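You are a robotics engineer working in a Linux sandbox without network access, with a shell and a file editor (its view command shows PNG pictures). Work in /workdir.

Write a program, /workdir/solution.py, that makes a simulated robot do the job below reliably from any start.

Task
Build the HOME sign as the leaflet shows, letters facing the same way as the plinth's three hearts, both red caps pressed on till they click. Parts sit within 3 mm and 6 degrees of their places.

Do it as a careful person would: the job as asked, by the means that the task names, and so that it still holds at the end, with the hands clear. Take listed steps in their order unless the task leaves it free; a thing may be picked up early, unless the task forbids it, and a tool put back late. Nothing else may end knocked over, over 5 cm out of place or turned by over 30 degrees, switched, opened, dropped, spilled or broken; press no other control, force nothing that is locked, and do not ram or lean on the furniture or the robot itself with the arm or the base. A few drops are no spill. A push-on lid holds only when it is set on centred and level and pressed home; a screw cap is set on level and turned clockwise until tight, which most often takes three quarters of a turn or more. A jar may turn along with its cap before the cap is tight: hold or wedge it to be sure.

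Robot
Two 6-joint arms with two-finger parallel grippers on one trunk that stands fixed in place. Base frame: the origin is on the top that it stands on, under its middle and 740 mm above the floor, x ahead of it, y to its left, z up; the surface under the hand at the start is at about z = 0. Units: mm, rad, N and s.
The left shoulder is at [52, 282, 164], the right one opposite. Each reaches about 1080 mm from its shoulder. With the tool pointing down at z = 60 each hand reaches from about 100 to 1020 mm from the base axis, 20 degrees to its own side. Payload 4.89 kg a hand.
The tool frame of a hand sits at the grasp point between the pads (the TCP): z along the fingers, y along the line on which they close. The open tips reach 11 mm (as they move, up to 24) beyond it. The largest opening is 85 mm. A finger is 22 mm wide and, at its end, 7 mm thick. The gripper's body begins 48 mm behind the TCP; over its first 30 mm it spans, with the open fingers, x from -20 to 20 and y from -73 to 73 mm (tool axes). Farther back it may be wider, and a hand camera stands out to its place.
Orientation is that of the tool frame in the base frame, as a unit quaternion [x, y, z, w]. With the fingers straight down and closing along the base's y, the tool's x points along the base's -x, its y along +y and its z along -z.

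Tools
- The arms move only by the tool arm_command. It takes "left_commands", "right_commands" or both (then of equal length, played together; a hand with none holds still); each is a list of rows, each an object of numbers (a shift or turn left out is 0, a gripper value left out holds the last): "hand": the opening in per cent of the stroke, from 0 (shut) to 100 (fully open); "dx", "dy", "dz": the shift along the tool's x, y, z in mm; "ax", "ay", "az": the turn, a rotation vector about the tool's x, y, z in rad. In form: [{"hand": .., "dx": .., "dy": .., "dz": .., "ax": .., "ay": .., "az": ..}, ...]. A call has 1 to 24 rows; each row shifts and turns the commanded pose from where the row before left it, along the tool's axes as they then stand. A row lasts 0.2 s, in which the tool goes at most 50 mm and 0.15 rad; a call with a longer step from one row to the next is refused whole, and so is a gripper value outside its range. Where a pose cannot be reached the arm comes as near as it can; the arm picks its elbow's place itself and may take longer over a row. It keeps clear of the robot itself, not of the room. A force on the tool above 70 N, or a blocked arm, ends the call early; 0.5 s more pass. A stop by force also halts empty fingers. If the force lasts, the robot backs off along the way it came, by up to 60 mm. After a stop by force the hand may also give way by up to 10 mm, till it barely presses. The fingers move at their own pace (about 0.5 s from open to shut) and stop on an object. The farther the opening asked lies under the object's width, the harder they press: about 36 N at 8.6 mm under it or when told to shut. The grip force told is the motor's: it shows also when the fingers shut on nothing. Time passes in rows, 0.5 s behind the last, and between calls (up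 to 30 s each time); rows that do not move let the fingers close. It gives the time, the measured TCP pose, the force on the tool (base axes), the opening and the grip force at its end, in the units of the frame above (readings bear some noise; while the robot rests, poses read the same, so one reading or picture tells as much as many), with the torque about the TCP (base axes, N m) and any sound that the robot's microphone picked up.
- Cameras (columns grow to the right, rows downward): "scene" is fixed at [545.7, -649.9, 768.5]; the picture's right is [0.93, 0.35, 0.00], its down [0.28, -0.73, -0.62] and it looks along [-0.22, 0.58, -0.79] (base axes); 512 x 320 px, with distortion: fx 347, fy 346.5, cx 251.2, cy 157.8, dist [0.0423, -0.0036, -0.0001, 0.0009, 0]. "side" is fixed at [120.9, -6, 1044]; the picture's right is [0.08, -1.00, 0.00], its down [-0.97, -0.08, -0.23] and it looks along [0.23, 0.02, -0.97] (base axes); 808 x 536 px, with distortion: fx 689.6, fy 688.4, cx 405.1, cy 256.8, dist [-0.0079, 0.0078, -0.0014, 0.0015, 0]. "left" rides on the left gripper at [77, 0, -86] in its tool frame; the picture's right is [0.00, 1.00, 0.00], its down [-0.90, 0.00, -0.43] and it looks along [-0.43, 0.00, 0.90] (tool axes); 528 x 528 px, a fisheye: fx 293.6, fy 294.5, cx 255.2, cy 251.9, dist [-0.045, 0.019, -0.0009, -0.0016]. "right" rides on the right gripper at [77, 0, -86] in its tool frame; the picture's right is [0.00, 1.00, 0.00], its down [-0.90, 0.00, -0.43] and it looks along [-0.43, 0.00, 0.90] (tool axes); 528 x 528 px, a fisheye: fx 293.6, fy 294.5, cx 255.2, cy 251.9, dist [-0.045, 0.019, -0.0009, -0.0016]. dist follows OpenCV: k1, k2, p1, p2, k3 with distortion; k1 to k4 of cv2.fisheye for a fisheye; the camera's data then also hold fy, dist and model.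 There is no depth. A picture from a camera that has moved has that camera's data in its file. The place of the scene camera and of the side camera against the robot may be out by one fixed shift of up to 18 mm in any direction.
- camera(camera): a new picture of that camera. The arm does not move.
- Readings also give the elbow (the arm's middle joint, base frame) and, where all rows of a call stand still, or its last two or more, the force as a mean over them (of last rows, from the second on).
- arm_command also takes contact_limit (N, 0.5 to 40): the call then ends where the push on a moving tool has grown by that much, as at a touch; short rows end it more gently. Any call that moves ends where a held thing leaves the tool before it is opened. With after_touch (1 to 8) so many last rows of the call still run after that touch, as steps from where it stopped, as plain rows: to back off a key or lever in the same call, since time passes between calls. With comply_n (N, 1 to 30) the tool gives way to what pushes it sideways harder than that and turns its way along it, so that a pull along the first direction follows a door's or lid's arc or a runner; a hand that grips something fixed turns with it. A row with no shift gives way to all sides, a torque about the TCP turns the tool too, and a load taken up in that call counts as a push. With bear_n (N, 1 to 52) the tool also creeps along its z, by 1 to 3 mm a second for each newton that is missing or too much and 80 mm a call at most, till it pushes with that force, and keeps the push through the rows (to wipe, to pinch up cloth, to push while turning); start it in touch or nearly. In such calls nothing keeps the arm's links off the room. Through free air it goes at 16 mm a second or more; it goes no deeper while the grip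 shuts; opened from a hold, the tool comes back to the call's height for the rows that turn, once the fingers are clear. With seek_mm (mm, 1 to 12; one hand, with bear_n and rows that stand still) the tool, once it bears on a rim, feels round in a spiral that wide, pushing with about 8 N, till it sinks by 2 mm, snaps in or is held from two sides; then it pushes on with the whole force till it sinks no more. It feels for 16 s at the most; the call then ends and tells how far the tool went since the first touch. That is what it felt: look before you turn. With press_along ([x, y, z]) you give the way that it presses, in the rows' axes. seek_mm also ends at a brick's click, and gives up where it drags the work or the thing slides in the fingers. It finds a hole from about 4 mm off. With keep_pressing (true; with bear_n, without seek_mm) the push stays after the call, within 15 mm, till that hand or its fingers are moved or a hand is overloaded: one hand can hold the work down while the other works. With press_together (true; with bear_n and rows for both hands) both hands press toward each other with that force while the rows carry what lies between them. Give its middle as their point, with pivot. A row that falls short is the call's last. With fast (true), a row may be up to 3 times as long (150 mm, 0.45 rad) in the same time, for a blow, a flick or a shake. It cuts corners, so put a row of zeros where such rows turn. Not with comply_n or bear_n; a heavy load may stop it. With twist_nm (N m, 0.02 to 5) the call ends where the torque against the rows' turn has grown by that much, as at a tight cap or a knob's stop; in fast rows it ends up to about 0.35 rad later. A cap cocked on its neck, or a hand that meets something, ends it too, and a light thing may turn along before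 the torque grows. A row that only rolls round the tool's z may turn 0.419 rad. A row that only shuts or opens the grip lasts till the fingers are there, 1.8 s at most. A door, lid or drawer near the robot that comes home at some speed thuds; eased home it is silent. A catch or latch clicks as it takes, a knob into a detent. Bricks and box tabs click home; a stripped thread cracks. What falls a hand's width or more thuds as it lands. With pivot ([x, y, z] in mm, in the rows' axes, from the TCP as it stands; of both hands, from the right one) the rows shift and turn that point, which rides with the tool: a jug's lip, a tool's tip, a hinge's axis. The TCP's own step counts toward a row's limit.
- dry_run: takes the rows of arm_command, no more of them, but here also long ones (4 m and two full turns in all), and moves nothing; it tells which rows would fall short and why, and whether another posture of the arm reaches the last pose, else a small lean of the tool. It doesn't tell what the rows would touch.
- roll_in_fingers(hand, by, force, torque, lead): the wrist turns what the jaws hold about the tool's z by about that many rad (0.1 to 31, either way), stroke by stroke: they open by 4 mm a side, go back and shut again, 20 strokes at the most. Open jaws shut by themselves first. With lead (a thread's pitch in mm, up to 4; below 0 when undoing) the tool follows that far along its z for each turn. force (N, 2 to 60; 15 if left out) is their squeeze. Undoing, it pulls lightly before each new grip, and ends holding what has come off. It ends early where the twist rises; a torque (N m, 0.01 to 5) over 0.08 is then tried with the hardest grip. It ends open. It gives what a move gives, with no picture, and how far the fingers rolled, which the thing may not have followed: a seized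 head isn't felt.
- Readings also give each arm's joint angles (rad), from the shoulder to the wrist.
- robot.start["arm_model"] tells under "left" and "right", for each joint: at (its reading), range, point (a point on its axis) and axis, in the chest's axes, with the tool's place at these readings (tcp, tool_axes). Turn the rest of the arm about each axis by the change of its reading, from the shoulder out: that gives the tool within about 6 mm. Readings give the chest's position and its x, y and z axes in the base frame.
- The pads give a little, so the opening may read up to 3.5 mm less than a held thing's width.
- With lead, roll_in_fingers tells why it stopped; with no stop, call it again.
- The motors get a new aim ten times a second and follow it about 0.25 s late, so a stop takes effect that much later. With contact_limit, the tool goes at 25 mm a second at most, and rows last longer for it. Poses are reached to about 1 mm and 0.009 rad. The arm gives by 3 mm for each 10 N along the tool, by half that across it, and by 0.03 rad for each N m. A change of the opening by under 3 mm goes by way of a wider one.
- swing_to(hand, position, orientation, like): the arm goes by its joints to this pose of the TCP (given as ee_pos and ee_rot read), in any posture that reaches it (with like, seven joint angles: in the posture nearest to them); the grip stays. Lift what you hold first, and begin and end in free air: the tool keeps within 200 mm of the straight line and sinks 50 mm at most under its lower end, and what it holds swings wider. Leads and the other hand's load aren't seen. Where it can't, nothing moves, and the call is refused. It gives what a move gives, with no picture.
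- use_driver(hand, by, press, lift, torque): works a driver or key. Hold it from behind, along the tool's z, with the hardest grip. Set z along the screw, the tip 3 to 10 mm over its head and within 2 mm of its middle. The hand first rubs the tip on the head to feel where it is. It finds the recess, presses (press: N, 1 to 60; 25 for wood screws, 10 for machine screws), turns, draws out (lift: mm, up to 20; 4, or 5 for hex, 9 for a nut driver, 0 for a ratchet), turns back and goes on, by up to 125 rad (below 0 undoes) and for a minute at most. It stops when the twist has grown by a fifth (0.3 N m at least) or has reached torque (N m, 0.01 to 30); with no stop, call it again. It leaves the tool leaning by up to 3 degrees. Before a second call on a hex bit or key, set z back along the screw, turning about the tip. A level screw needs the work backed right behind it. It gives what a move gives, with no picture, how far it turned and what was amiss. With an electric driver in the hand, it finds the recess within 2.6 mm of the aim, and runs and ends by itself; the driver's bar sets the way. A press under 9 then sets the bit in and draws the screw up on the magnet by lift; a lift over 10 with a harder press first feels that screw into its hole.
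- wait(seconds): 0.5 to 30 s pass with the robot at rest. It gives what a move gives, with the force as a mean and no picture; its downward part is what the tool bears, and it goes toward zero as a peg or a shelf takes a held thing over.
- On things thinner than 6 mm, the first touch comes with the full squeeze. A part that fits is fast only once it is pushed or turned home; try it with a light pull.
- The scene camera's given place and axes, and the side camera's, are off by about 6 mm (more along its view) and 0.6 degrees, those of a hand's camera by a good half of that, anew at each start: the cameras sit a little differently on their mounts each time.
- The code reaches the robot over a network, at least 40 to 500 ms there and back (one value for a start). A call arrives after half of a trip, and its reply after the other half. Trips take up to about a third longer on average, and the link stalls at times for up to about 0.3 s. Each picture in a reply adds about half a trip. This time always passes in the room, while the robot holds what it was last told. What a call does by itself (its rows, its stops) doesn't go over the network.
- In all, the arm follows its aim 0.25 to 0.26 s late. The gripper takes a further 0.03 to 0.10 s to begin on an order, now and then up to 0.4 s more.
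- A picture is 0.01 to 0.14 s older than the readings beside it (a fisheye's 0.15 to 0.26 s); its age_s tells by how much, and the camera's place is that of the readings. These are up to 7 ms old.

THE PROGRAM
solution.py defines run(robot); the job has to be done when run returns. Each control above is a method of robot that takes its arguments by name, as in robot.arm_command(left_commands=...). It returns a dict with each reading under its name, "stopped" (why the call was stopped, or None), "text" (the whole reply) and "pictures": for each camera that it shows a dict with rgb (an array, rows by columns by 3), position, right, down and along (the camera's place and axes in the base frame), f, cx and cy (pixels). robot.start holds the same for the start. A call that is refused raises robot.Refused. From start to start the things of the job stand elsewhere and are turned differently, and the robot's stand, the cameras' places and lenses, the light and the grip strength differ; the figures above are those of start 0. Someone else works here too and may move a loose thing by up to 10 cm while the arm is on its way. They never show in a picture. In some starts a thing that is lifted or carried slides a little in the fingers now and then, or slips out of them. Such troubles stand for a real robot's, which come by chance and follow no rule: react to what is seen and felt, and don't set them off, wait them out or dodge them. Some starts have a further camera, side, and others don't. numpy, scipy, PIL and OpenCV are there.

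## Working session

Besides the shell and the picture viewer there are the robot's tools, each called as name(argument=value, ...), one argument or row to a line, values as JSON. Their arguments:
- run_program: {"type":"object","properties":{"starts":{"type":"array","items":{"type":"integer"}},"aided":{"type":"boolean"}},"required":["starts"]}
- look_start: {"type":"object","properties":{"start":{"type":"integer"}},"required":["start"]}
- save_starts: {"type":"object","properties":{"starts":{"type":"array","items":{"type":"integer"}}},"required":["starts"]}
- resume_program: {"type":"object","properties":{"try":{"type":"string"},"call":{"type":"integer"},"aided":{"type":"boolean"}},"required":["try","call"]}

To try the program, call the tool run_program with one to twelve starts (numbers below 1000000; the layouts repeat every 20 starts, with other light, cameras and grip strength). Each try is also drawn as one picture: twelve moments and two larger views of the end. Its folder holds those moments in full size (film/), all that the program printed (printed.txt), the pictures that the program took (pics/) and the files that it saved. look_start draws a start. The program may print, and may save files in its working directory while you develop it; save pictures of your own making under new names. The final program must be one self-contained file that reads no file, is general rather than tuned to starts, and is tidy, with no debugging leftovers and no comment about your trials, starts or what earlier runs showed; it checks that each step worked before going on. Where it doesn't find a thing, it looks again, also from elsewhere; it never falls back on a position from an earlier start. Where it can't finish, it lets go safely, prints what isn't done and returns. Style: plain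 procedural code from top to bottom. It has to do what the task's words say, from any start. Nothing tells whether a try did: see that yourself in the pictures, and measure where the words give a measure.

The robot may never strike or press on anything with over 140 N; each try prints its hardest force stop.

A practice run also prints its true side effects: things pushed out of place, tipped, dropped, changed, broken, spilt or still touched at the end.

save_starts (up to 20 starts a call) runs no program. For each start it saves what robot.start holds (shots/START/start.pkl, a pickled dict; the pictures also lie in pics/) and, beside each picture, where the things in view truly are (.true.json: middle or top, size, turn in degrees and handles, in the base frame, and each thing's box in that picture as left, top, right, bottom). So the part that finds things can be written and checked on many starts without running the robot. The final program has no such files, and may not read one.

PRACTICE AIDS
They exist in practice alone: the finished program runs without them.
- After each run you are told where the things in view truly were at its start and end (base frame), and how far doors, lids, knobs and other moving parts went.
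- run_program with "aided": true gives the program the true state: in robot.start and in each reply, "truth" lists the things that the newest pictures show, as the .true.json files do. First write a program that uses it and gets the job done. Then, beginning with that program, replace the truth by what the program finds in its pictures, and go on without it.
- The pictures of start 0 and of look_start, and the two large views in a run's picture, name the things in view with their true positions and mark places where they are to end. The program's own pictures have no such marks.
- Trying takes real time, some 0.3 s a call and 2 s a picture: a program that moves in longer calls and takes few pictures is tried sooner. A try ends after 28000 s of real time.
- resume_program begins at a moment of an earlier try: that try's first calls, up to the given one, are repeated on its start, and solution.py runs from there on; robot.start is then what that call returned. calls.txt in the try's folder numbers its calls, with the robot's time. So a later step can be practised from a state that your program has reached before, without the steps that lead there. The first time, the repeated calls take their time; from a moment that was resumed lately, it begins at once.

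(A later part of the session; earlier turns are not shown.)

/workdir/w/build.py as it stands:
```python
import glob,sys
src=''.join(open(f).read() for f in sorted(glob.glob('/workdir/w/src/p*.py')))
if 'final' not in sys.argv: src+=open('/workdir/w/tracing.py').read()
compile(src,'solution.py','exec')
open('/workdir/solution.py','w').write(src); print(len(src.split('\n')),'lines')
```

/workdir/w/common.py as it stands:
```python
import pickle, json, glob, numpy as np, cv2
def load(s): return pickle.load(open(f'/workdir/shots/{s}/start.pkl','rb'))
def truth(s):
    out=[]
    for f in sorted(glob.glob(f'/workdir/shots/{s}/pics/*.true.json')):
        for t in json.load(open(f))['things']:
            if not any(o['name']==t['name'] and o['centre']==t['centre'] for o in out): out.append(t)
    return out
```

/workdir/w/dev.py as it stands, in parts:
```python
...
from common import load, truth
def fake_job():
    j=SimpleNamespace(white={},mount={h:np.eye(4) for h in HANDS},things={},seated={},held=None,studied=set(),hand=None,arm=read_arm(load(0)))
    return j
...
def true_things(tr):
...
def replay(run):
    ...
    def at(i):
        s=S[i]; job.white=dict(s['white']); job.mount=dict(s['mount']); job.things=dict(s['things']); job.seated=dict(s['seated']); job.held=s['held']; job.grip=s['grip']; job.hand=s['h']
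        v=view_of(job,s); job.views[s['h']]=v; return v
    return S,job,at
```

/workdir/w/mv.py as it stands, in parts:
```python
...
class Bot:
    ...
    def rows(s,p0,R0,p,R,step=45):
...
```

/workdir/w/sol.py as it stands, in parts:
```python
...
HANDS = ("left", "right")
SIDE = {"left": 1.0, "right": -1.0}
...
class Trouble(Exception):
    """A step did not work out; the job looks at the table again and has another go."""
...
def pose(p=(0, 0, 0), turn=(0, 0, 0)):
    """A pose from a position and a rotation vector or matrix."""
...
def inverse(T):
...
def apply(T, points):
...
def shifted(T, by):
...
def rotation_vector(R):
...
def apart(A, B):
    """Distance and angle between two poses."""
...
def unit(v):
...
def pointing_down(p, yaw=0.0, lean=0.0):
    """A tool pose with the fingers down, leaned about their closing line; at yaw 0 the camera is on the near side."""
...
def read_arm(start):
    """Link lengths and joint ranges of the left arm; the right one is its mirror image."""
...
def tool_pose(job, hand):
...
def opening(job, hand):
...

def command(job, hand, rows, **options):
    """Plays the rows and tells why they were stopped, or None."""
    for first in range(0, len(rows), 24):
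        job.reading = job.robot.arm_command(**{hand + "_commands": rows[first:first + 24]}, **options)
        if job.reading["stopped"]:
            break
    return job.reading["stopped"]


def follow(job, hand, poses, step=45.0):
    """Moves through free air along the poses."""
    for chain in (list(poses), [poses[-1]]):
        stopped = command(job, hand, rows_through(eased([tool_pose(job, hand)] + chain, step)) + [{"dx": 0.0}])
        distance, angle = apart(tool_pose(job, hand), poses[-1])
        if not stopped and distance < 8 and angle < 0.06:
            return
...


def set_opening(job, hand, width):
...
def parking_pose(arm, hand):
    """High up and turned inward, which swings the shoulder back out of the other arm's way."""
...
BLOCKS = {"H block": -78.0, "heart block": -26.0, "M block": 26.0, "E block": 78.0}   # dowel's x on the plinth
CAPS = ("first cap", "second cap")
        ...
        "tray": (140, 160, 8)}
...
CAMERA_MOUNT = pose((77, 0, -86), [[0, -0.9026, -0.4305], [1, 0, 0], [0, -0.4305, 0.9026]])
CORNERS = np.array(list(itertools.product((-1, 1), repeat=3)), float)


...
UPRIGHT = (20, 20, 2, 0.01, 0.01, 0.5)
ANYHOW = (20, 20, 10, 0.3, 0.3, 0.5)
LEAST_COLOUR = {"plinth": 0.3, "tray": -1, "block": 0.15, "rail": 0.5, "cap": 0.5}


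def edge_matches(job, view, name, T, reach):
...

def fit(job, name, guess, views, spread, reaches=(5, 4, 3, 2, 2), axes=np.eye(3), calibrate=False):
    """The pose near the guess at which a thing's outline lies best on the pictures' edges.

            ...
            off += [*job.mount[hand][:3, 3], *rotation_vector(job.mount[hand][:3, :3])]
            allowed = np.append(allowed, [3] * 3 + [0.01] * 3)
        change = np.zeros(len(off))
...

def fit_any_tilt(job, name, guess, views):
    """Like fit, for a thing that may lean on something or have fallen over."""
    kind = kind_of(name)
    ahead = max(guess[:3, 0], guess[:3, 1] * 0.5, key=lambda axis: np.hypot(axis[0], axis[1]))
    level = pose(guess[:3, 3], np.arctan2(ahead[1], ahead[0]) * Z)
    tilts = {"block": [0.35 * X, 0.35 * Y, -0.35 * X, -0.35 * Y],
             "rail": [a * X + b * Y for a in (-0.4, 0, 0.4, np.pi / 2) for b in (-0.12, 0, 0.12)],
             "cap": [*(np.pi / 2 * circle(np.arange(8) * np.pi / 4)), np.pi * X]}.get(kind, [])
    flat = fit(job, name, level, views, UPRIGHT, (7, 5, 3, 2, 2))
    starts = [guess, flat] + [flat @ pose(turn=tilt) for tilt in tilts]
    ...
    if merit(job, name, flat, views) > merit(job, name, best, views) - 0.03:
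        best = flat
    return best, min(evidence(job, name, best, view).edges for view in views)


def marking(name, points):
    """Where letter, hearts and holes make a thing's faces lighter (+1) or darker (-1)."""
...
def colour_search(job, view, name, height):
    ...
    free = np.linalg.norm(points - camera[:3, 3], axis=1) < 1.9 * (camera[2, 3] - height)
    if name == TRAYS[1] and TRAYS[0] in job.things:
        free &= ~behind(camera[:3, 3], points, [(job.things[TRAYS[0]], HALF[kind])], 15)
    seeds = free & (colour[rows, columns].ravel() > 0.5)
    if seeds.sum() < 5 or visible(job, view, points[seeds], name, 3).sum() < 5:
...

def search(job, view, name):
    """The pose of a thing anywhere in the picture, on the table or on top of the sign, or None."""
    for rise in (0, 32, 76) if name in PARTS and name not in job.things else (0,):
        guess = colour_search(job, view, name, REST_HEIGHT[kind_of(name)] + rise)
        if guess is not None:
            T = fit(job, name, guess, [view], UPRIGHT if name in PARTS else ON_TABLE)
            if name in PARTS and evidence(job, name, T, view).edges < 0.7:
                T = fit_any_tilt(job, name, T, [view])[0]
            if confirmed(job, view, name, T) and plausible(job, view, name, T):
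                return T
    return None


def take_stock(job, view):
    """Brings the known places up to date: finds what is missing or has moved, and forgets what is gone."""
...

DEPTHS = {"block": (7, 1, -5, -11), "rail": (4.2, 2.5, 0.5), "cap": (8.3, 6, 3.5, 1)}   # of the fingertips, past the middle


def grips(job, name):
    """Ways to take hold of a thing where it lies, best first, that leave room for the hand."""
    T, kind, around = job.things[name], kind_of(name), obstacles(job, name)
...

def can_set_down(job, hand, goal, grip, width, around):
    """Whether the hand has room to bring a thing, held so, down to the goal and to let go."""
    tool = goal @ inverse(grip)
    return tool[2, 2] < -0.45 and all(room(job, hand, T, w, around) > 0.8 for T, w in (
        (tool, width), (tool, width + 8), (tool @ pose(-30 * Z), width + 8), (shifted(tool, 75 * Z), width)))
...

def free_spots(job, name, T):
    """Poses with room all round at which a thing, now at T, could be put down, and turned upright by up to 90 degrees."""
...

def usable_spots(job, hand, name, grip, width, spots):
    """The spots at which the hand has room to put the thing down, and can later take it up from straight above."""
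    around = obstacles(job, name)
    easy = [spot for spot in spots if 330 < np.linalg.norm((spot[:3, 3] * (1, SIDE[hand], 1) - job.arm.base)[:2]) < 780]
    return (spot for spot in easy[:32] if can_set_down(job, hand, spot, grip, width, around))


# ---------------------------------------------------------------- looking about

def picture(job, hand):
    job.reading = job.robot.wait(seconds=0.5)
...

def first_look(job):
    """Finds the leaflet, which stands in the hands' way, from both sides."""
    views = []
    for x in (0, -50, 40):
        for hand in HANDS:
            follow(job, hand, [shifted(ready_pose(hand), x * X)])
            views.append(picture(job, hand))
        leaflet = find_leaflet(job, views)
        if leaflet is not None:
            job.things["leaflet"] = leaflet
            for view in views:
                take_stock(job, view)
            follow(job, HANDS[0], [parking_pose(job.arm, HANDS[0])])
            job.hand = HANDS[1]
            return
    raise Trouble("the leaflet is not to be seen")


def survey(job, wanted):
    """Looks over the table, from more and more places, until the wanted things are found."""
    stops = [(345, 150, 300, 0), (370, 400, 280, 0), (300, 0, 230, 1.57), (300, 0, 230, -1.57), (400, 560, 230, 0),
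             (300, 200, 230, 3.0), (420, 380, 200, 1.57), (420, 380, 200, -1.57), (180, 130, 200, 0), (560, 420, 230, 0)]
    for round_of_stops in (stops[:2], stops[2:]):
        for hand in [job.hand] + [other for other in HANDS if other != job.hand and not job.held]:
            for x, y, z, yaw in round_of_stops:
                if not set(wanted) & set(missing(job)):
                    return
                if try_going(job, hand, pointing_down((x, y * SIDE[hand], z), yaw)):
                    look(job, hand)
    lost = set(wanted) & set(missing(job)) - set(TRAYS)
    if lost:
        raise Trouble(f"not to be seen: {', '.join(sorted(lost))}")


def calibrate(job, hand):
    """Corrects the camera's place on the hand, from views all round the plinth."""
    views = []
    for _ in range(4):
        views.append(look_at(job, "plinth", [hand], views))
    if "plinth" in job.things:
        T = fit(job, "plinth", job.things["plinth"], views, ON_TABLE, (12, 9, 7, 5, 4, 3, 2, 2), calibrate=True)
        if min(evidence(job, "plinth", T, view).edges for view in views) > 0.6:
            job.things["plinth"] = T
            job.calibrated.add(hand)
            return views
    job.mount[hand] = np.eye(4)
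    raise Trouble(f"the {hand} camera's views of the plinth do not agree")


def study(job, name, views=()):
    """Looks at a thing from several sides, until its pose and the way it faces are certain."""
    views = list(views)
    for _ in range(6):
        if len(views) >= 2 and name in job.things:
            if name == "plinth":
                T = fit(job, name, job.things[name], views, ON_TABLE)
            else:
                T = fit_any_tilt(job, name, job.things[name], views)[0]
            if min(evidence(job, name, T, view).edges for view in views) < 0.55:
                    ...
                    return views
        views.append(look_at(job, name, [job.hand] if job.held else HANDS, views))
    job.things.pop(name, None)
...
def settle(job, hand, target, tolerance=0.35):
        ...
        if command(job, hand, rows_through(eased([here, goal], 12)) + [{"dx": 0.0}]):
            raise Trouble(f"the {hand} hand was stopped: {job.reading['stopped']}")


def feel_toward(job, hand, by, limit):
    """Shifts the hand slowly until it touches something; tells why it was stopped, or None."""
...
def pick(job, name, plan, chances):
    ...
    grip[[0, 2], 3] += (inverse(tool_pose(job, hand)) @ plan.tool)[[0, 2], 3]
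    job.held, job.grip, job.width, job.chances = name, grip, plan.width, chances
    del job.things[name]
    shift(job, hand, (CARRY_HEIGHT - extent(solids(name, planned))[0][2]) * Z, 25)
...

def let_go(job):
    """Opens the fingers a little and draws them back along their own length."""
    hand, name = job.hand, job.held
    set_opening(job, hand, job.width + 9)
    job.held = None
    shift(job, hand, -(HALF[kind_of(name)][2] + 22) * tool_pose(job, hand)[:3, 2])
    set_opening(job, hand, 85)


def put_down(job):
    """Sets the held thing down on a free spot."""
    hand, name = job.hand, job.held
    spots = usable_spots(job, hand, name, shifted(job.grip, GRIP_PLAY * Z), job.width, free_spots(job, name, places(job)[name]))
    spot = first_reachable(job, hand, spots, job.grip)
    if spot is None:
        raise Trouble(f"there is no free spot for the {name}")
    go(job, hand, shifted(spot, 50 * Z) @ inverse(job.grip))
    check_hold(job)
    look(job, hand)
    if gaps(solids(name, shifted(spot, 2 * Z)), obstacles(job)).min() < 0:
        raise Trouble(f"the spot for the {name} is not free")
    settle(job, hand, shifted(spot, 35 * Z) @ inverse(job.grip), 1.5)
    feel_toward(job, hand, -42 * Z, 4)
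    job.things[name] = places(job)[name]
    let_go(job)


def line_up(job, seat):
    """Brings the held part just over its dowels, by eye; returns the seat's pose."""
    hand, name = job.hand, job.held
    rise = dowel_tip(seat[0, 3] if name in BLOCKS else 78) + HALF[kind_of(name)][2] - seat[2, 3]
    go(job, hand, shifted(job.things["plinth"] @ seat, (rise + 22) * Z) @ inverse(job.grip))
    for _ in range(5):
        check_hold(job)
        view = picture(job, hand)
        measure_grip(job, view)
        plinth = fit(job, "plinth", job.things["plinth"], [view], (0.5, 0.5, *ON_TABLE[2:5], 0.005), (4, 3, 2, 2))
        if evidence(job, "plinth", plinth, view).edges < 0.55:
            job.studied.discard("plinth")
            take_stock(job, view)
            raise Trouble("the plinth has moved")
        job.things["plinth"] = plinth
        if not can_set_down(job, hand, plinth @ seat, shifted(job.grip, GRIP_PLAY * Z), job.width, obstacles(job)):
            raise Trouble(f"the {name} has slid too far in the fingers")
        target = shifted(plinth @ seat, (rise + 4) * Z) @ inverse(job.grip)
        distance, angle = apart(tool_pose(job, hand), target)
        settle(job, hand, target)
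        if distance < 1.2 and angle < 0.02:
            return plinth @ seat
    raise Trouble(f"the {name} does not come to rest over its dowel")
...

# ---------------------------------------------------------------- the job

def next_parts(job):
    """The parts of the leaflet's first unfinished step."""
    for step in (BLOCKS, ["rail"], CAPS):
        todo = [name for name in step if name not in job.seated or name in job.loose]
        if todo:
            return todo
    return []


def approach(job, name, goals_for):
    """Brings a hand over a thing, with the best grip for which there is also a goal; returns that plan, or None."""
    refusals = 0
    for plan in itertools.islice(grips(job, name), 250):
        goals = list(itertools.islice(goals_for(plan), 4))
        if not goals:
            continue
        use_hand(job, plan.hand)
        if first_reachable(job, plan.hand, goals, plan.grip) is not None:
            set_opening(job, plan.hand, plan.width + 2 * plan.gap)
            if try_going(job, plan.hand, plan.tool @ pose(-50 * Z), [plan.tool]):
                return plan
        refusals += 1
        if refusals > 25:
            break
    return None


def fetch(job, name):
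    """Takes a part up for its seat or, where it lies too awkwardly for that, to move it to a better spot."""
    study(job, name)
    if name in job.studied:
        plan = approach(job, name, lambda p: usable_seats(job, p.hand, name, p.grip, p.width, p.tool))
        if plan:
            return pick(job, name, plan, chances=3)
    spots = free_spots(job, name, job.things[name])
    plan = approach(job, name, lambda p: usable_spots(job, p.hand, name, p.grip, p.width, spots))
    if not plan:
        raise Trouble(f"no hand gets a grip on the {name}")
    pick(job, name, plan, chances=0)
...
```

```bash
cd /workdir; for s in 43 44 45 46; do echo == $s; awk '/> line_up/{p=($0 ~ /82.3/)} p&&/height over|cmd.*(contact_limit|bear_n)/{print} /check_seat/{p=0}' runs/012_start$s/log.txt | sed 's/.press_along.*\]}//' | cut -c1-200; done; echo; grep -h -B1 -A1 "contact_limit': 8" runs/012_start4[345]/log.txt | grep -v "^--" | awk 'NR%3==2{c=$0} NR%3==1{a=$3} NR%3==0{print a, $3, substr(c,index(c,"F ["),22)}'
```

```text
== 43
   height over 11.80
     cmd right 4 {'contact_limit': 8} stop: stopped in row 4 (right hand): TOUCH pos [302.  -97.1 118.4] F [ 0.  -0.3  1.6] w 20.9 t 507.2
   height over 0.60
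   height over 0.60
     cmd right 8 {'bear_n': 11,  stop:  pos [301.8 -97.3 117. ] F [-1.8 -0.6 11.1] w 20.9 t 509.6 heard: snap
   height over 12.60
     cmd right 4 {'contact_limit': 8} stop: stopped in row 4 (right hand): TOUCH pos [152.3 -86.4 120.6] F [-0.7 -0.3  3. ] w 21.9 t 577.2
   height over 0.07
   height over 0.07
     cmd right 8 {'bear_n': 11,  stop:  pos [152.6 -86.9 118.8] F [-4.3 -4.4 11.1] w 21.9 t 579.5 heard: snap
== 44
   height over 12.07
     cmd right 4 {'contact_limit': 8} stop:  pos [317.7  79.6 116.8] F [-1.1 -0.9  4.6] w 22.2 t 449.4 head pan, tilt: [0.145, 1.093]
   height over -0.23
   height over -0.23
     cmd right 8 {'bear_n': 11,  stop:  pos [317.4  79.5 115.5] F [-2.5 -2.4 10.7] w 22.2 t 451.6 head pan, tilt: [0.145, 1.093] heard: snap
   height over 12.51
     cmd right 4 {'contact_limit': 8} stop: stopped in row 4 (right hand): TOUCH pos [354.3 -72.4 118.6] F [-1.2  0.   0.7] w 21.6 t 506.0 head pan, tilt: [0.145, 1.093]
   height over 1.11
   height over 1.11
     cmd right 8 {'bear_n': 11,  stop:  pos [354.2 -72.5 117.3] F [-3.5 -0.8 10.1] w 21.6 t 508.3 head pan, tilt: [0.145, 1.093] heard: snap
== 45
   height over 12.42
     cmd left 4 {'contact_limit': 8} stop: stopped in row 4 (left hand): TOUCH pos [ 206.4 -178.4  118.4] F [ 0.  -0.3 -0.6] w 21.7 t 688.6
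   height over 0.81
   height over 0.81
     cmd left 8 {'bear_n': 11,  stop:  pos [ 206.3 -178.7  116.8] F [-2.8 -1.6  9.8] w 21.7 t 690.9 heard: snap
   height over 12.03
     cmd right 4 {'contact_limit': 8} stop: stopped in row 4 (right hand): TOUCH pos [ 349.3 -114.5  122.2] F [-0.7  0.5  0.2] w 21.9 t 788.9
   height over 0.13
   height over 0.13
     cmd right 8 {'bear_n': 11,  stop:  pos [ 349.  -114.7  120.6] F [-4.2  1.3 11. ] w 21.9 t 791.2 heard: snap
== 46
   height over 12.21
     cmd right 4 {'contact_limit': 8} stop: stopped in row 4 (right hand): TOUCH pos [ 168.  -111.2  118.2] F [0.9 0.  0.1] w 22.1 t 676.1
   height over 0.41
   height over 0.41
     cmd right 8 {'bear_n': 11,  stop:  pos [ 168.  -111.3  116.6] F [-5.8 -4.5 12.8] w 21.5 t 678.4 heard: snap
   height over 11.57
     cmd right 4 {'contact_limit': 8} stop: stopped in row 4 (right hand): TOUCH pos [ 324.2 -107.2  116.2] F [-0.4 -0.2 -0.3] w 22.1 t 730.7 heard: snap
   height over -1.52
   height over -1.52

69.10 0.10 F [0.1 0.  0.3] w 43.9
33.85 0.05 F [ 0.4 -0.2  0.3] w 4
34.38 -0.22 F [-0.3  0.2  1. ] w 4
68.66 -0.64 F [ 0.  -0.1  0.4] w 4
24.77 -0.73 F [ 0.1 -0.5  0.7] w 2
11.80 0.60 F [ 0.  -0.3  1.6] w 2
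12.60 0.07 F [-0.7 -0.3  3. ] w 2
69.53 0.43 F [-0.4  0.1  0.4] w 4
33.49 0.69 F [-0.1 -0.5 -0.4] w 4
33.87 0.47 F [ 0.6 -0.7  1.5] w 4
69.22 -0.05 F [-0.3  0.3  1.6] w 4
25.43 -0.07 F [ 0.3 -0.5  0.3] w 2
12.07 -0.23 F [-1.1 -0.9  4.6] w 2
12.51 1.11 F [-1.2  0.   0.7] w 2
33.90 0.60 F [-0.5 -0.8  0.4] w 4
33.63 -0.17 F [-0.3  0.3 -0.6] w 4
68.43 -0.37 F [0.3 0.3 0.1] w 43.8
69.06 -0.14 F [ 0.  -0.2  0.8] w 4
24.88 0.09 F [ 0.7 -0.9  0.5] w 2
12.42 0.81 F [ 0.  -0.3 -0.6] w 2
12.03 0.13 F [-0.7  0.5  0.2] w 2
```

```bash
cd /workdir/w; cp -r src src_012; python3 - <<'E'
import re
def sub(f,a,b,n=1):
    s=open(f).read(); assert s.count(a)>=1,(f,a); 
    if n==1: assert s.count(a)==1,(f,a,s.count(a))
    open(f,'w').write(s.replace(a,b))
def block(f,name,new):
    s=open(f).read()
    m=re.search(r'^def %s\(.*?(?=^\n\n|\Z)'%name,s,re.S|re.M); assert m,name
    open(f,'w').write(s[:m.start()]+new.strip('\n')+'\n'+s[m.end():])
P=lambda n:__import__('glob').glob('src/p%d_*.py'%n)[0]

# ---- motion
block(P(1),'command','''
def command(job, hand, rows, **options):
    """Plays the rows and tells why they were stopped, or None."""
    for first in range(0, len(rows), 24):
        try:
            job.reading = job.robot.arm_command(**{hand + "_commands": rows[first:first + 24]}, **options)
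        except job.robot.Refused as refusal:
            raise Trouble(f"the {hand} arm refused a move: {refusal}")
        heard = job.reading["text"].partition("heard:")[2].partition("\\n")[0]
        job.clicked = job.clicked or "snap" in heard or "click" in heard
        if job.reading["stopped"]:
            break
    return job.reading["stopped"]
''')
sub(P(1),'distance < 8 and angle < 0.06','distance < 12 and angle < 0.06')

# ---- shapes
sub(P(2),'CORNERS = np.array(list(itertools.product((-1, 1), repeat=3)), float)\n','')

# ---- find
sub(P(4),'ANYHOW = (20, 20, 10, 0.3, 0.3, 0.5)\n','ANYHOW = (20, 20, 10, 0.3, 0.3, 0.5)\nROUGHLY = (20, 20, 6, 0.012, 0.012, 0.5)   # as seen by a camera that is not calibrated yet\nIN_PLACE = (0.5, 0.5, 0.05, 0.0002, 0.0002, 0.005)\n')
sub(P(4),'[3] * 3 + [0.01] * 3','[4] * 3 + [0.01] * 3')
sub(P(4),'''        best = flat
    return best, min(evidence(job, name, best, view).edges for view in views)
''','''        best = flat
    if kind == "cap":   # it is round: keep its x axis level
        best = best @ pose(turn=-np.arctan2(best[2, 0], best[2, 1]) * Z)
    return best
''')
sub(P(4),'''    ahead = max(guess[:3, 0], guess[:3, 1] * 0.5, key=lambda axis: np.hypot(axis[0], axis[1]))
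    level = pose(guess[:3, 3], np.arctan2(ahead[1], ahead[0]) * Z)
''','')
sub(P(4),'fit(job, name, level, views, UPRIGHT','fit(job, name, levelled(guess), views, UPRIGHT')
sub(P(4),'''def fit_any_tilt(''','''def levelled(T):
    ahead = max(T[:3, 0], T[:3, 1] * 0.5, key=lambda axis: np.hypot(axis[0], axis[1]))
    return pose(T[:3, 3], np.arctan2(ahead[1], ahead[0]) * Z)


def fit_any_tilt(''')
sub(P(4),'''    if name == TRAYS[1] and TRAYS[0] in job.things:
        free &= ~behind(camera[:3, 3], points, [(job.things[TRAYS[0]], HALF[kind])], 15)
''','''    for other in TRAYS if kind == "tray" else ():
        if other in job.things:
            free &= ~behind(camera[:3, 3], points, [(job.things[other], HALF[kind])], 15)
''')
block(P(4),'search','''
def search(job, view, name):
    """The pose of a thing anywhere in the picture, on the table or on top of the sign, or None."""
    spread = UPRIGHT if name in PARTS else ON_TABLE if name in TRAYS or view.hand in job.calibrated else ROUGHLY
    for rise in (0, 32, 76) if name in PARTS and name not in job.things else (0,):
        guess = colour_search(job, view, name, REST_HEIGHT[kind_of(name)] + rise)
        if guess is not None:
            T = fit(job, name, guess, [view], spread, (5, 4, 3, 2, 2) if name in PARTS else (8, 6, 4, 3, 2, 2))
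            if name in PARTS and evidence(job, name, T, view).edges < 0.7:
                T = fit_any_tilt(job, name, T, [view])
            if confirmed(job, view, name, T) and plausible(job, view, name, T):
                return T
    return None
''')
block(P(4),'take_stock','''
def still_there(job, view, name):
    """Whether the picture bears out a known thing's place, corrected if need be; forgets a thing that is clearly gone."""
    old = job.things[name]
    before = evidence(job, name, old, view)
    if before.shown > 0.3 and before.edges > 0.65 and name not in TRAYS:
        return True
    T = fit(job, name, old, [view], UPRIGHT if name in PARTS else ON_TABLE, (9, 6, 4, 3, 2, 2))
    if confirmed(job, view, name, T):
        job.things[name] = T
        return True
    if before.shown > 0.8 and before.edges < 0.4 and before.colour < 0.1:
        del job.things[name]
        job.studied.discard(name)
        return False
    return name in TRAYS or before.colour > 0.3


def take_stock(job, view):
    """Brings the known places up to date. A camera that is not calibrated yet only looks for the large things."""
    exact = view.hand in job.calibrated
    for name in (*TRAYS, "plinth", *PARTS * exact):
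        if name == job.held or name in job.seated:
            continue
        if name in job.things and (still_there(job, view, name) if exact else name in TRAYS):
            continue
        T = search(job, view, name)
        if T is not None and (name not in job.things or apart(T, job.things[name])[0] < 150):
            job.things[name] = T
            job.studied.discard(name)
''')

# ---- plan
s=open(P(5)).read()
s=s[:s.index('def grips(')]+'''def turns_to_make(name, T):
    """Which of a thing's own directions should point up when it is put down, the best first.

    One that has fallen over is put down aslant, so that it settles on a better face; failing that, as it lies.
    """
    resting = AXES[np.argmax(AXES @ T[2, :3])]
    if resting[2] > 0 or resting[2] < 0 and name == "rail":
        return [resting]
    better = AXES[:4] if resting[2] < 0 else AXES[4:] if name == "rail" else [Z]
    return [unit(axis + ASLANT[kind_of(name)] * resting) for axis in better] + [resting]


def grip_options(job, name, T, up, most):
    """Grips on a thing at T, best first, with which the hand leans by at most so much once the thing's up points up."""
    kind = kind_of(name)
    lines = {"block": AXES, "rail": AXES[2:], "cap": [*circle(np.arange(24) * np.pi / 12), Z, -Z]}[kind]
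    leans = np.radians([0, *(s * a for a in (8, 16, 24, 32, 40, 48) for s in (-1, 1))][:9 if kind == "rail" else None])
    slides = {"block": (0,), "rail": (0, -15, 15, -30, 30, -48, 48), "cap": (0, -4, 4)}[kind]
    options = []
    for hand, line, lean in itertools.product(HANDS, lines, leans):
        across = T[:3, :3] @ line
        down = unit(across * across[2] - Z)
        square = pose(T[:3, 3], np.column_stack([np.cross(across, down), across, down]))
        fingers = np.cos(lean) * down + np.sin(lean) * square[:3, 0]
        final_lean = np.arccos(np.clip(-fingers @ T[:3, :3] @ up, -1, 1))
        if abs(across[2]) > 0.6 or final_lean > most:
            continue
        width = 2 * HALF[kind][0] if kind == "cap" else 2 * np.abs(line) @ HALF[kind]
        cost = reach_cost(job, hand, T[:3, 3] - 200 * fingers) + 1.5 * max(abs(lean), final_lean) + abs(across[2])
        cost += 0.04 * np.linalg.norm(across - tool_pose(job, hand)[:3, 1])
        rolls = [0] + [roll * np.sign(across[2]) for roll in (0.12, 0.24) if roll < abs(across[2]) + 0.03]
        for (rank, depth), (tight, gap), roll, slide in itertools.product(enumerate(DEPTHS[kind]), enumerate(GAPS), rolls, slides):
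            options.append((cost + 0.25 * rank + 0.2 * tight + abs(roll) + abs(slide / slides[-1] * 0.8 if slide else 0),
                            hand, square, width, lean, depth, gap, roll, slide))
    options.sort(key=lambda option: option[0])
    for _, hand, square, width, lean, depth, (gap, spare), roll, slide in options:
        offset = pose(turn=lean * Y) @ pose((0, 0, depth - finger_reach(width)))
        centred = square @ pose(slide * X)
        yield SimpleNamespace(hand=hand, tool=centred @ pose(turn=roll * X) @ offset, grip=inverse(centred @ offset) @ T,
                              width=width, gap=gap, spare=spare, up=up)


def leaves_room(job, plan, around):
    """Whether the hand can come down round the thing, with what the plan wants to spare, and shut."""
    around, wide = [(T, half + (plan.spare, plan.spare, 0)) for T, half in around], plan.width + 2 * plan.gap
    return all(room(job, plan.hand, T, width, around) > 1
               for T, width in ((plan.tool, wide), (plan.tool, plan.width), (plan.tool @ pose(-45 * Z), wide)))


'''+s[s.index('def can_set_down('):]
open(P(5),'w').write(s)
sub(P(5),'''# of the fingertips, past the middle
''','''# of the fingertips, past the middle
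GAPS = ((8, 4), (5, 3), (4, 1.5), (3, 0))   # between a finger and the thing, and to spare beside the finger
ASLANT = {"block": 0.42, "rail": 1.2, "cap": 0.5}   # tangent of a tilt from which the thing settles flat
AXES = np.array([X, -X, Y, -Y, Z, -Z])
''')
block(P(5),'free_spots','''
def free_spots(job, name, T, up):
    """Poses with room all round, the nearest first, in which a thing that is now at T could stand with up pointing up."""
    kind, around = kind_of(name), obstacles(job, name) + ROBOT_BODY
    turned = Rotation.align_vectors([Z], [T[:3, :3] @ up])[0].as_matrix() @ T[:3, :3]
    cells = [np.array([x, y, floor]) for x in range(200, 600, 40) for y in range(-560, 561, 40) for floor in (0, TRAY_FLOOR)]
    spots = []
    for cell, yaw in itertools.product(sorted(cells, key=lambda cell: np.linalg.norm(cell - T[:3, 3] * (1, 1, 0))), range(4)):
        spot = pose(cell + np.abs(up) @ HALF[kind] * Z, pose(turn=yaw * np.pi / 4 * Z)[:3, :3] @ turned)
        low, high = extent(solids(name, pose(turn=np.linalg.solve(levelled(spot), spot)[:3, :3])))
        padded = box(levelled(spot), low + (-28, -28, 1), high + (28, 28, 0))
        if all(np.linalg.norm((spot - other)[:2, 3]) > 30 for other in [T] + spots[::-1]) and gaps([padded], around).min() > 0:
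            spots.append(spot)
    return [pose(spot[:3, 3], pose(turn=yaw * Z)[:3, :3] @ spot[:3, :3]) for spot in spots
            for yaw in np.arange(0, 2 * np.pi, np.pi if kind == "rail" else np.pi / 2)]
''')
block(P(5),'usable_spots','''
def usable_spots(job, hand, name, grip, width, spots):
    """The spots at which the hand has room to put the thing down, and from which it can be taken on."""
    around = obstacles(job, name)
    for spot in [spot for spot in spots if reach_cost(job, hand, spot[:3, 3]) - 0.15 * (hand != job.hand) < 0.3][:48]:
        if can_set_down(job, hand, spot, grip, width, around):
            onward = itertools.islice(grip_options(job, name, spot, turns_to_make(name, spot)[0], MOST_LEAN), 12)
            if np.abs(spot[2, :3]).max() < 0.97 or any(leaves_room(job, plan, around) for plan in onward):
                yield spot
''')
sub(P(5),'tool[2, 2] < -0.45 and all','-tool[2, 2] > np.cos(MOST_LEAN + 0.1) and all')
sub(P(5),'AXES = np.array([X','MOST_LEAN = 1.0\nAXES = np.array([X')

# ---- skills
block(P(6),'first_look','''
def first_look(job):
    """Finds the leaflet, which stands in the hands' way, from both sides."""
    views = []
    for x in (0, -50, 40):
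        for hand in HANDS:
            follow(job, hand, [shifted(ready_pose(hand), x * X)])
            views.append(picture(job, hand))
        leaflet = find_leaflet(job, views)
        if leaflet is not None:
            follow(job, "left", [parking_pose(job.arm, "left")])
            job.things["leaflet"] = leaflet
            for view in views:
                take_stock(job, view)
            return
    raise Trouble("the leaflet is not to be seen")
''')
block(P(6),'survey','''
def survey(job, wanted):
    """Looks over the table, from more and more places, until the wanted things are found."""
    for stops in (LOOKOUTS[:2], LOOKOUTS[2:]):
        for hand in [job.hand] + [other for other in HANDS if other != job.hand and not job.held]:
            for x, y, z, yaw in stops:
                if not set(wanted) & set(missing(job)):
                    return
                if try_going(job, hand, pointing_down((x, y * SIDE[hand], z), yaw)):
                    look(job, hand)
    lost = set(wanted) & set(missing(job))
    if lost:
        raise Trouble(f"not to be seen: {', '.join(sorted(lost))}")
''')
sub(P(6),'''def picture(job, hand):''','''LOOKOUTS = [(345, 150, 300, 0), (370, 400, 280, 0), (300, 0, 230, 1.57), (300, 0, 230, -1.57), (400, 560, 230, 0),
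            (300, 200, 230, 3.0), (420, 380, 200, 1.57), (420, 380, 200, -1.57), (180, 130, 200, 0), (560, 420, 230, 0)]


def picture(job, hand):''')
block(P(6),'calibrate','''
def calibrate(job, hand):
    """Corrects the camera's place on the hand, from where the plinth seems to be in views all round it."""
    tried, views, sightings = [], [], []
    while len(views) < 4 and len(tried) < 8:
        tried.append(look_at(job, "plinth", [hand], tried))
        if confirmed(job, tried[-1], "plinth", job.things["plinth"]):
            views.append(tried[-1])
            sightings.append(job.things["plinth"][:3, 3])
    if len(views) >= 3:
        height = REST_HEIGHT["plinth"]
        slopes = np.vstack([np.hstack([view.given[:3, :3], -np.eye(3, 2)]) for view in views] + [0.1 * np.eye(3, 5)])
        solved = np.linalg.lstsq(slopes, np.append(height * Z - sightings, np.zeros(3)), rcond=None)[0]
        job.mount[hand] = pose(solved[:3])
        guess = pose((*solved[3:], height), levelled(job.things["plinth"])[:3, :3])
        T = fit(job, "plinth", guess, views, ON_TABLE, (7, 5, 4, 3, 2, 2), calibrate=True)
        if min(evidence(job, "plinth", T, view).edges for view in views) > 0.65:
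            job.things["plinth"] = T
            job.calibrated.add(hand)
            return views
    job.mount[hand] = np.eye(4)
    job.things.pop("plinth")
    raise Trouble(f"the {hand} camera's views of the plinth do not agree")
''')
sub(P(6),'fit_any_tilt(job, name, job.things[name], views)[0]','fit_any_tilt(job, name, job.things[name], views)')
sub(P(6),'[job.hand] if job.held else HANDS, views))','[job.hand] if job.held else sorted(job.calibrated), views))')
sub(P(6),'''            raise Trouble(f"the {hand} hand was stopped: {job.reading['stopped']}")
''','''            raise Trouble(f"the {hand} hand was stopped: {job.reading['stopped']}")
    if apart(tool_pose(job, hand), target)[0] > tolerance + 2.5:
        raise Trouble(f"the {hand} hand does not get to {target[:3, 3].round()}")
''')
sub(P(6),'''    job.held, job.grip, job.width, job.chances = name, grip, plan.width, chances
''','''    job.held, job.grip, job.width, job.up, job.chances = name, grip, plan.width, plan.up, chances
''')
block(P(6),'let_go','''
def let_go(job):
    """Opens the fingers a little, draws them back along their own length, and opens them fully in free air."""
    hand, name = job.hand, job.held
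    set_opening(job, hand, job.width + 9)
    job.held = None
    back = tool_pose(job, hand) @ pose(-(HALF[kind_of(name)][2] + 22) * Z)
    follow(job, hand, [back, shifted(back, max(0, 110 - back[2, 3]) * Z)], 15)
    set_opening(job, hand, 85)
''')
s=open(P(6)).read()
s=s[:s.index('def put_down(')]+'''def put_down(job):
    """Sets the held thing down on a free spot."""
    hand, name = job.hand, job.held
    spots = free_spots(job, name, places(job)[name], job.up)
    spot = first_reachable(job, hand, usable_spots(job, hand, name, job.grip, job.width, spots), job.grip)
    if spot is None:
        raise Trouble(f"there is no free spot for the {name}")
    go(job, hand, shifted(spot, 60 * Z) @ inverse(job.grip))
    check_hold(job)
    look(job, hand)
    if gaps(solids(name, shifted(spot, 2 * Z)), obstacles(job)).min() < 0:
        raise Trouble(f"the spot for the {name} is not free")
    settle(job, hand, shifted(spot, 35 * Z) @ inverse(job.grip), 1.5)
    feel_toward(job, hand, -42 * Z, 4)
    check_hold(job)
    let_go(job)
    shift(job, hand, 80 * Z)
    look(job, hand)


def track_plinth(job, view):
    """Corrects the plinth's pose from a close picture."""
    T = fit(job, "plinth", job.things["plinth"], [view], IN_PLACE, (4, 3, 2, 2))
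    if evidence(job, "plinth", T, view).edges < 0.55:
        job.studied.discard("plinth")
        take_stock(job, view)
        raise Trouble("the plinth has moved")
    job.things["plinth"] = T
    return T


def line_up(job, seat):
    """Brings the held part just over its dowels, by eye; returns the seat's pose."""
    hand, name = job.hand, job.held
    half = HALF[kind_of(name)][2]
    goal = job.things["plinth"] @ seat
    go(job, hand, shifted(goal, (CARRY_HEIGHT + half - goal[2, 3]) * Z) @ inverse(job.grip))
    rise = dowel_tip(seat[0, 3] if name in BLOCKS else 78) + half - seat[2, 3] + 4
    for _ in range(5):
        check_hold(job)
        view = picture(job, hand)
        measure_grip(job, view)
        goal = track_plinth(job, view) @ seat
        if not can_set_down(job, hand, goal, shifted(job.grip, GRIP_PLAY * Z), job.width, obstacles(job)):
            raise Trouble(f"the {name} has slid too far in the fingers")
        target = shifted(goal, rise * Z) @ inverse(job.grip)
        distance, angle = apart(tool_pose(job, hand), target)
        settle(job, hand, target)
        if distance < 1.4 and angle < 0.02:
            return goal
    raise Trouble(f"the {name} does not come to rest over its dowel")


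def height_over(job, goal):
    return places(job)[job.held][2, 3] - goal[2, 3]


def press(job, newtons, **options):
    """Pushes straight down."""
    down = -tool_pose(job, job.hand)[2, :3]
    command(job, job.hand, [{"dx": 0.0}] * 8, bear_n=newtons, press_along=down.tolist(), **options)


def insert(job, goal):
    """Lowers the held part onto its dowels until it is seated, a cap until it clicks, and lets go."""
    hand, name = job.hand, job.held
    seat = inverse(job.things["plinth"]) @ goal
    goal = line_up(job, seat)
    job.clicked = False
    feel_toward(job, hand, -(height_over(job, goal) + 3) * Z, 8)
    if height_over(job, goal) > 3 and job.chances < 2:   # feeling round may drag the plinth, so it comes late
        press(job, 8, seek_mm=3.5)
    check_hold(job)
    if height_over(job, goal) > 3 and not job.clicked:
        raise Trouble(f"the {name} did not go down on its dowel")
    for newtons in (11, 15) if name in CAPS else ():
        if not job.clicked:
            press(job, newtons)
    job.seated[name] = seat
    if job.clicked:
        job.loose.discard(name)
    let_go(job)
    if name not in CAPS or name in job.loose:
        check_seat(job, name)


def sits(name, T, goal):
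    """Whether a part at T is in its place."""
    distance, angle = apart(T, goal)
    return distance < 2.2 and (angle < 0.06 or name in CAPS and T[2, 2] > 0.9)


def check_seat(job, name):
    """Looks whether a part sits in its place; if not, it counts as lying about again."""
    view, seat = picture(job, job.hand), job.seated.pop(name)
    job.things[name] = job.things["plinth"] @ seat
    goal = track_plinth(job, view) @ seat
    job.things[name] = fit(job, name, goal, [view], (1, 1, 1, 0.01, 0.01, 0.1))
    if evidence(job, name, job.things[name], view).edges < 0.5 or not sits(name, job.things[name], goal):
        job.studied.discard("plinth")
        raise Trouble(f"the {name} does not sit in its place")
    del job.things[name]
    job.seated[name] = seat


def press_cap(job, name):
    """Presses a cap that sits loosely on its dowel home with the shut fingertips."""
    top = apply(job.things["plinth"] @ job.seated[name], (HALF["cap"][2] + finger_reach(0)) * Z)
    for hand, yaw in itertools.product(sorted(HANDS, key=lambda hand: reach_cost(job, hand, top)), np.arange(8) * np.pi / 4):
        touching = pointing_down(top, yaw)
        if try_going(job, hand, shifted(touching, 30 * Z), [touching]):
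            check_seat(job, name)
            set_opening(job, hand, 0)
            settle(job, hand, shifted(touching, 8 * Z), 0.6)
            job.clicked = False
            feel_toward(job, hand, -14 * Z, 6)
            for newtons in (15, 25, 35):
                if not job.clicked:
                    press(job, newtons)
            job.loose.discard(name)
            shift(job, hand, 40 * Z)
            set_opening(job, hand, 85)
            if not job.clicked:
                print(f"the {name} is pressed down hard, but no click was heard")
            return
    raise Trouble(f"no hand has a way to the {name}")
'''
open(P(6),'w').write(s)

open(P(7),'w').write('''

# ---------------------------------------------------------------- the job

MOST_EFFORT = 28   # steps and troubles spent on one part before giving up


def next_parts(job):
    """The parts of the leaflet's first unfinished step."""
    for step in (BLOCKS, ["rail"], CAPS):
        todo = [name for name in step if name not in job.seated or name in job.loose]
        if todo:
            return todo
    return []


def approach(job, name, up, most_lean, goals_for):
    """Brings a hand over a thing, with the best grip for which there is also a goal; returns that plan, or None."""
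    around, refusals = obstacles(job, name), 0
    plans = (plan for plan in grip_options(job, name, job.things[name], up, most_lean) if leaves_room(job, plan, around))
    for plan in itertools.islice(plans, 300):
        goals = list(itertools.islice(goals_for(plan), 4))
        if not goals:
            continue
        use_hand(job, plan.hand)
        if first_reachable(job, plan.hand, goals, plan.grip) is not None:
            set_opening(job, plan.hand, plan.width + 2 * plan.gap)
            if try_going(job, plan.hand, plan.tool @ pose(-50 * Z), [plan.tool]):
                return plan
        refusals += 1
        if refusals > 25:
            break
    return None


def fetch(job, name):
    """Takes a part up for its seat or, where it lies too awkwardly for that, to put it down in a better way."""
    study(job, name)
    T = job.things[name]
    if name in job.studied:
        for seat in free_seats(job, name):
            if sits(name, T, job.things["plinth"] @ seat):
                del job.things[name]
                job.seated[name] = seat
                return
        up = np.sign(T[2, 2]) * Z if name == "rail" else Z
        plan = approach(job, name, up, 0.6, lambda p: usable_seats(job, p.hand, name, p.grip, p.width, p.tool))
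        if plan:
            return pick(job, name, plan, chances=4)
    for up in turns_to_make(name, T):
        spots = free_spots(job, name, T, up)
        plan = approach(job, name, up, MOST_LEAN, lambda p: usable_spots(job, p.hand, name, p.grip, p.width, spots))
        if plan:
            return pick(job, name, plan, chances=0)
    raise Trouble(f"no hand gets a grip on the {name}")


def deliver(job):
    """Seats the held part if it can be; otherwise puts it down, to take it anew."""
    hand, goal = job.hand, None
    if job.chances > 0:
        job.chances -= 1
        goals = usable_seats(job, hand, job.held, shifted(job.grip, GRIP_PLAY * Z), job.width, tool_pose(job, hand))
        goal = first_reachable(job, hand, goals, job.grip)
    if goal is None:
        put_down(job)
    else:
        insert(job, goal)


def get_ready(job):
    """Makes sure of the cameras, the things on the table and the way the plinth faces."""
    if "leaflet" not in job.things:
        first_look(job)
    survey(job, ["plinth"])
    for hand in sorted(set(HANDS) - job.calibrated, key=lambda hand: hand != job.hand):
        views = calibrate(job, hand)
        for x, y, z, yaw in LOOKOUTS[:2]:
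            if try_going(job, hand, pointing_down((x, y * SIDE[hand], z), yaw)):
                look(job, hand)
        if len(job.calibrated) == len(HANDS):
            survey(job, PARTS)
            study(job, "plinth", views)
    if "plinth" not in job.studied:
        study(job, "plinth")
    if "plinth" not in job.studied:
        raise Trouble("the plinth's hearts are not to be seen")


def advance(job, name):
    """Does the next thing that the sign needs, on the way to seating this part."""
    get_ready(job)
    if job.held:
        deliver(job)
    elif name in job.seated:
        press_cap(job, name)
    else:
        survey(job, [name])
        fetch(job, name)


def recover(job):
    """After a trouble: up into free air, with the part if it is still held, and a new look."""
    hand = job.hand
    job.reading = job.robot.wait(seconds=1.5)
    if job.held and opening(job, hand) < job.width - 5:
        job.held = None
    if not job.held and tool_pose(job, hand)[2, 3] < 130 and opening(job, hand) > 5:
        set_opening(job, hand, opening(job, hand) + 4)
    shift(job, hand, max(0, 190 - tool_pose(job, hand)[2, 3]) * Z)
    if not job.held:
        set_opening(job, hand, 85)
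    look(job, hand)


def lower_and_let_go(job):
    feel_toward(job, job.hand, -tool_pose(job, job.hand)[2, 3] * Z, 4)
    let_go(job)


def attempt(step, job, *arguments):
    """Runs a step and tells whether it went without trouble."""
    try:
        step(job, *arguments)
        return True
    except Trouble as trouble:
        print(trouble)
        return False


def run(robot):
    job = SimpleNamespace(robot=robot, reading=robot.start, arm=read_arm(robot.start), hand="right", clicked=False,
                          white={}, views={}, mount={hand: np.eye(4) for hand in HANDS}, calibrated=set(),
                          things={}, studied=set(), seated={}, loose=set(CAPS),
                          held=None, grip=None, width=None, up=None, chances=0)
    effort = dict.fromkeys(PARTS, 0)
    while next_parts(job):
        name = job.held or min(next_parts(job), key=lambda part: effort[part] // (MOST_EFFORT // 2))
        if effort[name] >= MOST_EFFORT + 4 * bool(job.held):
            break
        effort[name] += 1
        if not attempt(advance, job, name):
            effort[name] += 1
            attempt(recover, job)
    for step in (put_down, lower_and_let_go):
        if job.held:
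            attempt(step, job)
    attempt(go, job, job.hand, ready_pose(job.hand))
    undone = [name for name in PARTS if name not in job.seated or name in job.loose]
    print(f"not done: {', '.join(undone)} not in place" if undone else "the sign is built")
''')
E
sed -i 's/^def fake_job():/CORNERS=np.array(list(itertools.product((-1,1),repeat=3)),float)\ndef fake_job():/; s/studied=set(),hand=None/studied=set(),calibrated=set(HANDS),hand=None/' dev.py
python3 - <<'E'
s=open('/workdir/w/dev.py').read()
s=s.replace("job.hand=s['h']\n","job.hand=s['h']; job.calibrated={h for h in HANDS if abs(job.mount[h]-np.eye(4)).max()>0}\n")
open('/workdir/w/dev.py','w').write(s)
E
python3 build.py; python3 -c "import scipy; print(scipy.__version__)"
```

```text
1619 lines
1.16.1
```

```bash
cd /workdir/w; cat > ed.py <<'E'
import re,glob
def P(n): return glob.glob('/workdir/w/src/p%d_*.py'%n)[0]
def sub(n,a,b):
    f=P(n) if isinstance(n,int) else n; s=open(f).read(); assert s.count(a)==1,(f,a,s.count(a))
    open(f,'w').write(s.replace(a,b))
def block(n,name,new):
    f=P(n); s=open(f).read()
    m=re.search(r'^def %s\(.*?(?=^\n\n|\Z)'%name,s,re.S|re.M); assert m,name
    open(f,'w').write(s[:m.start()]+(new.strip('\n')+'\n'+s[m.end():] if new else s[m.end()+2:]))
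E
python3 - <<'E'
from ed import *
sub(5,'''        low, high = extent(solids(name, pose(turn=np.linalg.solve(levelled(spot), spot)[:3, :3])))
        padded = box(levelled(spot), low + (-28, -28, 1), high + (28, 28, 0))
        if all(np.linalg.norm((spot - other)[:2, 3]) > 30 for other in [T] + spots[::-1]) and gaps([padded], around).min() > 0:
            spots.append(spot)
''','''        if all(np.linalg.norm((spot - other)[:2, 3]) > 30 for other in spots[::-1] + [T]):
            low, high = extent(solids(name, inverse(levelled(spot)) @ spot))
            if gaps([box(levelled(spot), low + (-28, -28, 1), high + (28, 28, 0))], around).min() > 0:
                spots.append(spot)
''')
E
cat > t1.py <<'E'
from dev import *
import sol
def cal(run,idx,hand):
    S,job,at=replay(run)
    at(idx[0]); things={k:v for k,v in job.things.items() if k in ('leaflet','plinth',*TRAYS)}
    it=iter(idx); 
    def look_at(job_,name,hands,earlier):
        i=next(it); th=job.things; mt=job.mount; v=at(i); job.things=th; job.mount=mt; job.calibrated=set(); take_stock(job,v); print('   ',i,job.things['plinth'][:3,3],'%.2f'%evidence(job,'plinth',job.things['plinth'],v).edges); return v
    sol.look_at=look_at
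    job.things=things; job.mount={h:np.eye(4) for h in HANDS}; job.calibrated=set()
    t=time.time(); views=calibrate(job,hand)
    tt=true_things(S[idx[-1]]['truth'])
    print(run,hand,'mount',job.mount[hand][:3,3],1000*rotation_vector(job.mount[hand][:3,:3]),'err',job.things['plinth'][:3,3]-tt['plinth'][:3,3],[round(float(evidence(job,'plinth',job.things['plinth'],v).edges),2) for v in views],'%.1fs'%(time.time()-t))
    for i,s in enumerate(S):
        if s['h']==hand and s['T'][2,3]>250 and i<12:
            th=job.things; mt=job.mount; v=at(i); job.things=th; job.mount=mt; job.calibrated={hand}; take_stock(job,v); tt=true_things(s['truth'])
            print('   stock',i,{n.split()[0][:2]+n.split()[-1][:1]:(min((T[:3,3]-P[:3,3] for m,P in tt.items() if kind_of(m)==kind_of(n) and (n==m or n not in BLOCKS)),key=np.linalg.norm,default=np.zeros(3))).round(0).tolist() for n,T in job.things.items() if n!='leaflet'})
cal('012_start42',[2,5,6,9],'right')
cal('012_start45',[6,7,8,14],'left')
cal('012_start45',[2,3,4,5],'right')
cal('012_start46',[2,3,4,5],'right')
E
python3 t1.py
```

```text
    2 [ 317.11 -209.86   11.76] 0.83
    5 [ 316.99 -218.96   12.28] 0.68
    6 [ 307.33 -209.35   12.24] 0.63
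    9 [ 308.08 -215.04   11.94] 0.94
012_start42 right mount [ 4.04  2.35 -6.73] [-1.06  4.57 -1.63] err [ 0.54 -0.36 -0.  ] [0.85, 0.9, 0.89, 0.9] 1.8s
   stock 1 {'fit': [-0.0, -10.0, -0.0], 'plp': [1.0, -0.0, -0.0], 'set': [2.0, 4.0, -0.0], 'Hb': [-1.0, -1.0, 1.0], 'heb': [-0.0, -0.0, -2.0], 'Mb': [-1.0, -1.0, 2.0], 'Eb': [-1.0, 1.0, -2.0], 'rar': [-2.0, 1.0, -0.0], 'fic': [1.0, -1.0, 3.0], 'sec': [-0.0, -0.0, 3.0]}
   stock 4 {'fit': [-0.0, -6.0, -0.0], 'plp': [1.0, -0.0, -0.0], 'set': [2.0, 4.0, -0.0], 'Hb': [-1.0, -1.0, 1.0], 'heb': [-0.0, -0.0, -2.0], 'Mb': [-1.0, -1.0, 2.0], 'Eb': [-1.0, 1.0, -2.0], 'rar': [-2.0, 1.0, -0.0], 'fic': [1.0, -1.0, 3.0], 'sec': [-0.0, -0.0, 3.0]}
   stock 8 {'fit': [-0.0, -6.0, -0.0], 'plp': [1.0, -0.0, -0.0], 'set': [2.0, 4.0, -0.0], 'Hb': [-1.0, -1.0, 1.0], 'heb': [-0.0, -0.0, -2.0], 'Mb': [-1.0, -1.0, 2.0], 'Eb': [-1.0, 1.0, -2.0], 'rar': [-2.0, 1.0, -0.0], 'fic': [1.0, -1.0, 3.0], 'sec': [-0.0, -0.0, 3.0]}
   stock 11 {'fit': [-0.0, -6.0, -0.0], 'plp': [1.0, -0.0, -0.0], 'set': [1.0, 4.0, -0.0], 'Hb': [-1.0, -1.0, 1.0], 'heb': [-0.0, -0.0, -2.0], 'Mb': [-1.0, -1.0, 2.0], 'Eb': [-1.0, 1.0, -2.0], 'rar': [-2.0, 1.0, -0.0], 'fic': [1.0, -1.0, 3.0], 'sec': [-0.0, -0.0, 3.0]}
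    6 [ 276.63 -150.12   11.01] 0.88
    7 [ 280.23 -142.51   10.3 ] 0.66
    8 [ 280.94 -146.15   10.75] 0.95
    14 [ 274.55 -152.16   11.69] 0.66
012_start45 left mount [ 1.94  3.54 -6.99] [-1.76  3.31 -9.89] err [ 0.32  0.02 -0.  ] [0.88, 0.92, 0.95, 0.93] 1.7s
   stock 0 {'fit': [0.0, -0.0, -0.0], 'plp': [0.0, 0.0, -0.0], 'set': [-5.0, 1.0, 0.0], 'Hb': [0.0, 1.0, -2.0], 'heb': [-0.0, -1.0, -2.0], 'Mb': [1.0, 1.0, 1.0], 'Eb': [-0.0, 0.0, -2.0], 'rar': [-159.0, 274.0, 28.0]}
   stock 10 {'fit': [0.0, 0.0, -0.0], 'plp': [2.0, 1.0, -0.0], 'set': [-5.0, 1.0, 0.0], 'Hb': [0.0, 1.0, -2.0], 'heb': [-0.0, -1.0, -2.0], 'Mb': [1.0, 1.0, 1.0], 'Eb': [-0.0, 0.0, -2.0], 'rar': [-159.0, 274.0, 28.0]}
    2 [ 278.45 -149.31   17.85] 0.85
    3 [ 274.99 -145.99   18.22] 0.89
    4 [ 279.91 -145.06   17.84] 0.94
    5 [ 276.21 -144.53   18.24] 0.84
012_start45 right mount [-0.07 -1.64 -0.97] [-4.46  9.92  0.27] err [ 0.31  0.08 -0.  ] [0.84, 0.9, 0.94, 0.83] 1.2s
   stock 1 {'fit': [1.0, -4.0, -0.0], 'plp': [0.0, 0.0, -0.0], 'set': [-0.0, 5.0, -0.0], 'Hb': [2.0, 5.0, -3.0], 'heb': [0.0, 1.0, -1.0], 'Mb': [0.0, -0.0, 1.0], 'Eb': [1.0, 4.0, -3.0], 'rar': [0.0, 1.0, 1.0], 'fic': [0.0, -1.0, -3.0], 'sec': [-0.0, -0.0, -3.0]}
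    2 [ 254.02 -115.82   16.83] 0.82
    3 [ 253.89 -110.04   15.22] 0.79
    4 [ 251.2  -111.96   16.64] 0.95
    5 [ 257.34 -114.62   16.4 ] 0.93
012_start46 right mount [ 0.29 -0.2  -2.36] [-3.82  8.51 -4.53] err [ 0.21 -0.29 -0.  ] [0.83, 0.7, 0.95, 0.93] 1.6s
   stock 1 {'fit': [0.0, 1.0, -0.0], 'set': [-1.0, -16.0, 0.0], 'plp': [0.0, -1.0, -0.0], 'Hb': [2.0, 5.0, -3.0], 'heb': [1.0, -2.0, 2.0], 'Mb': [0.0, 3.0, -2.0], 'rar': [0.0, 1.0, 2.0], 'fic': [1.0, -1.0, -2.0], 'sec': [-1.0, -0.0, 2.0]}
```

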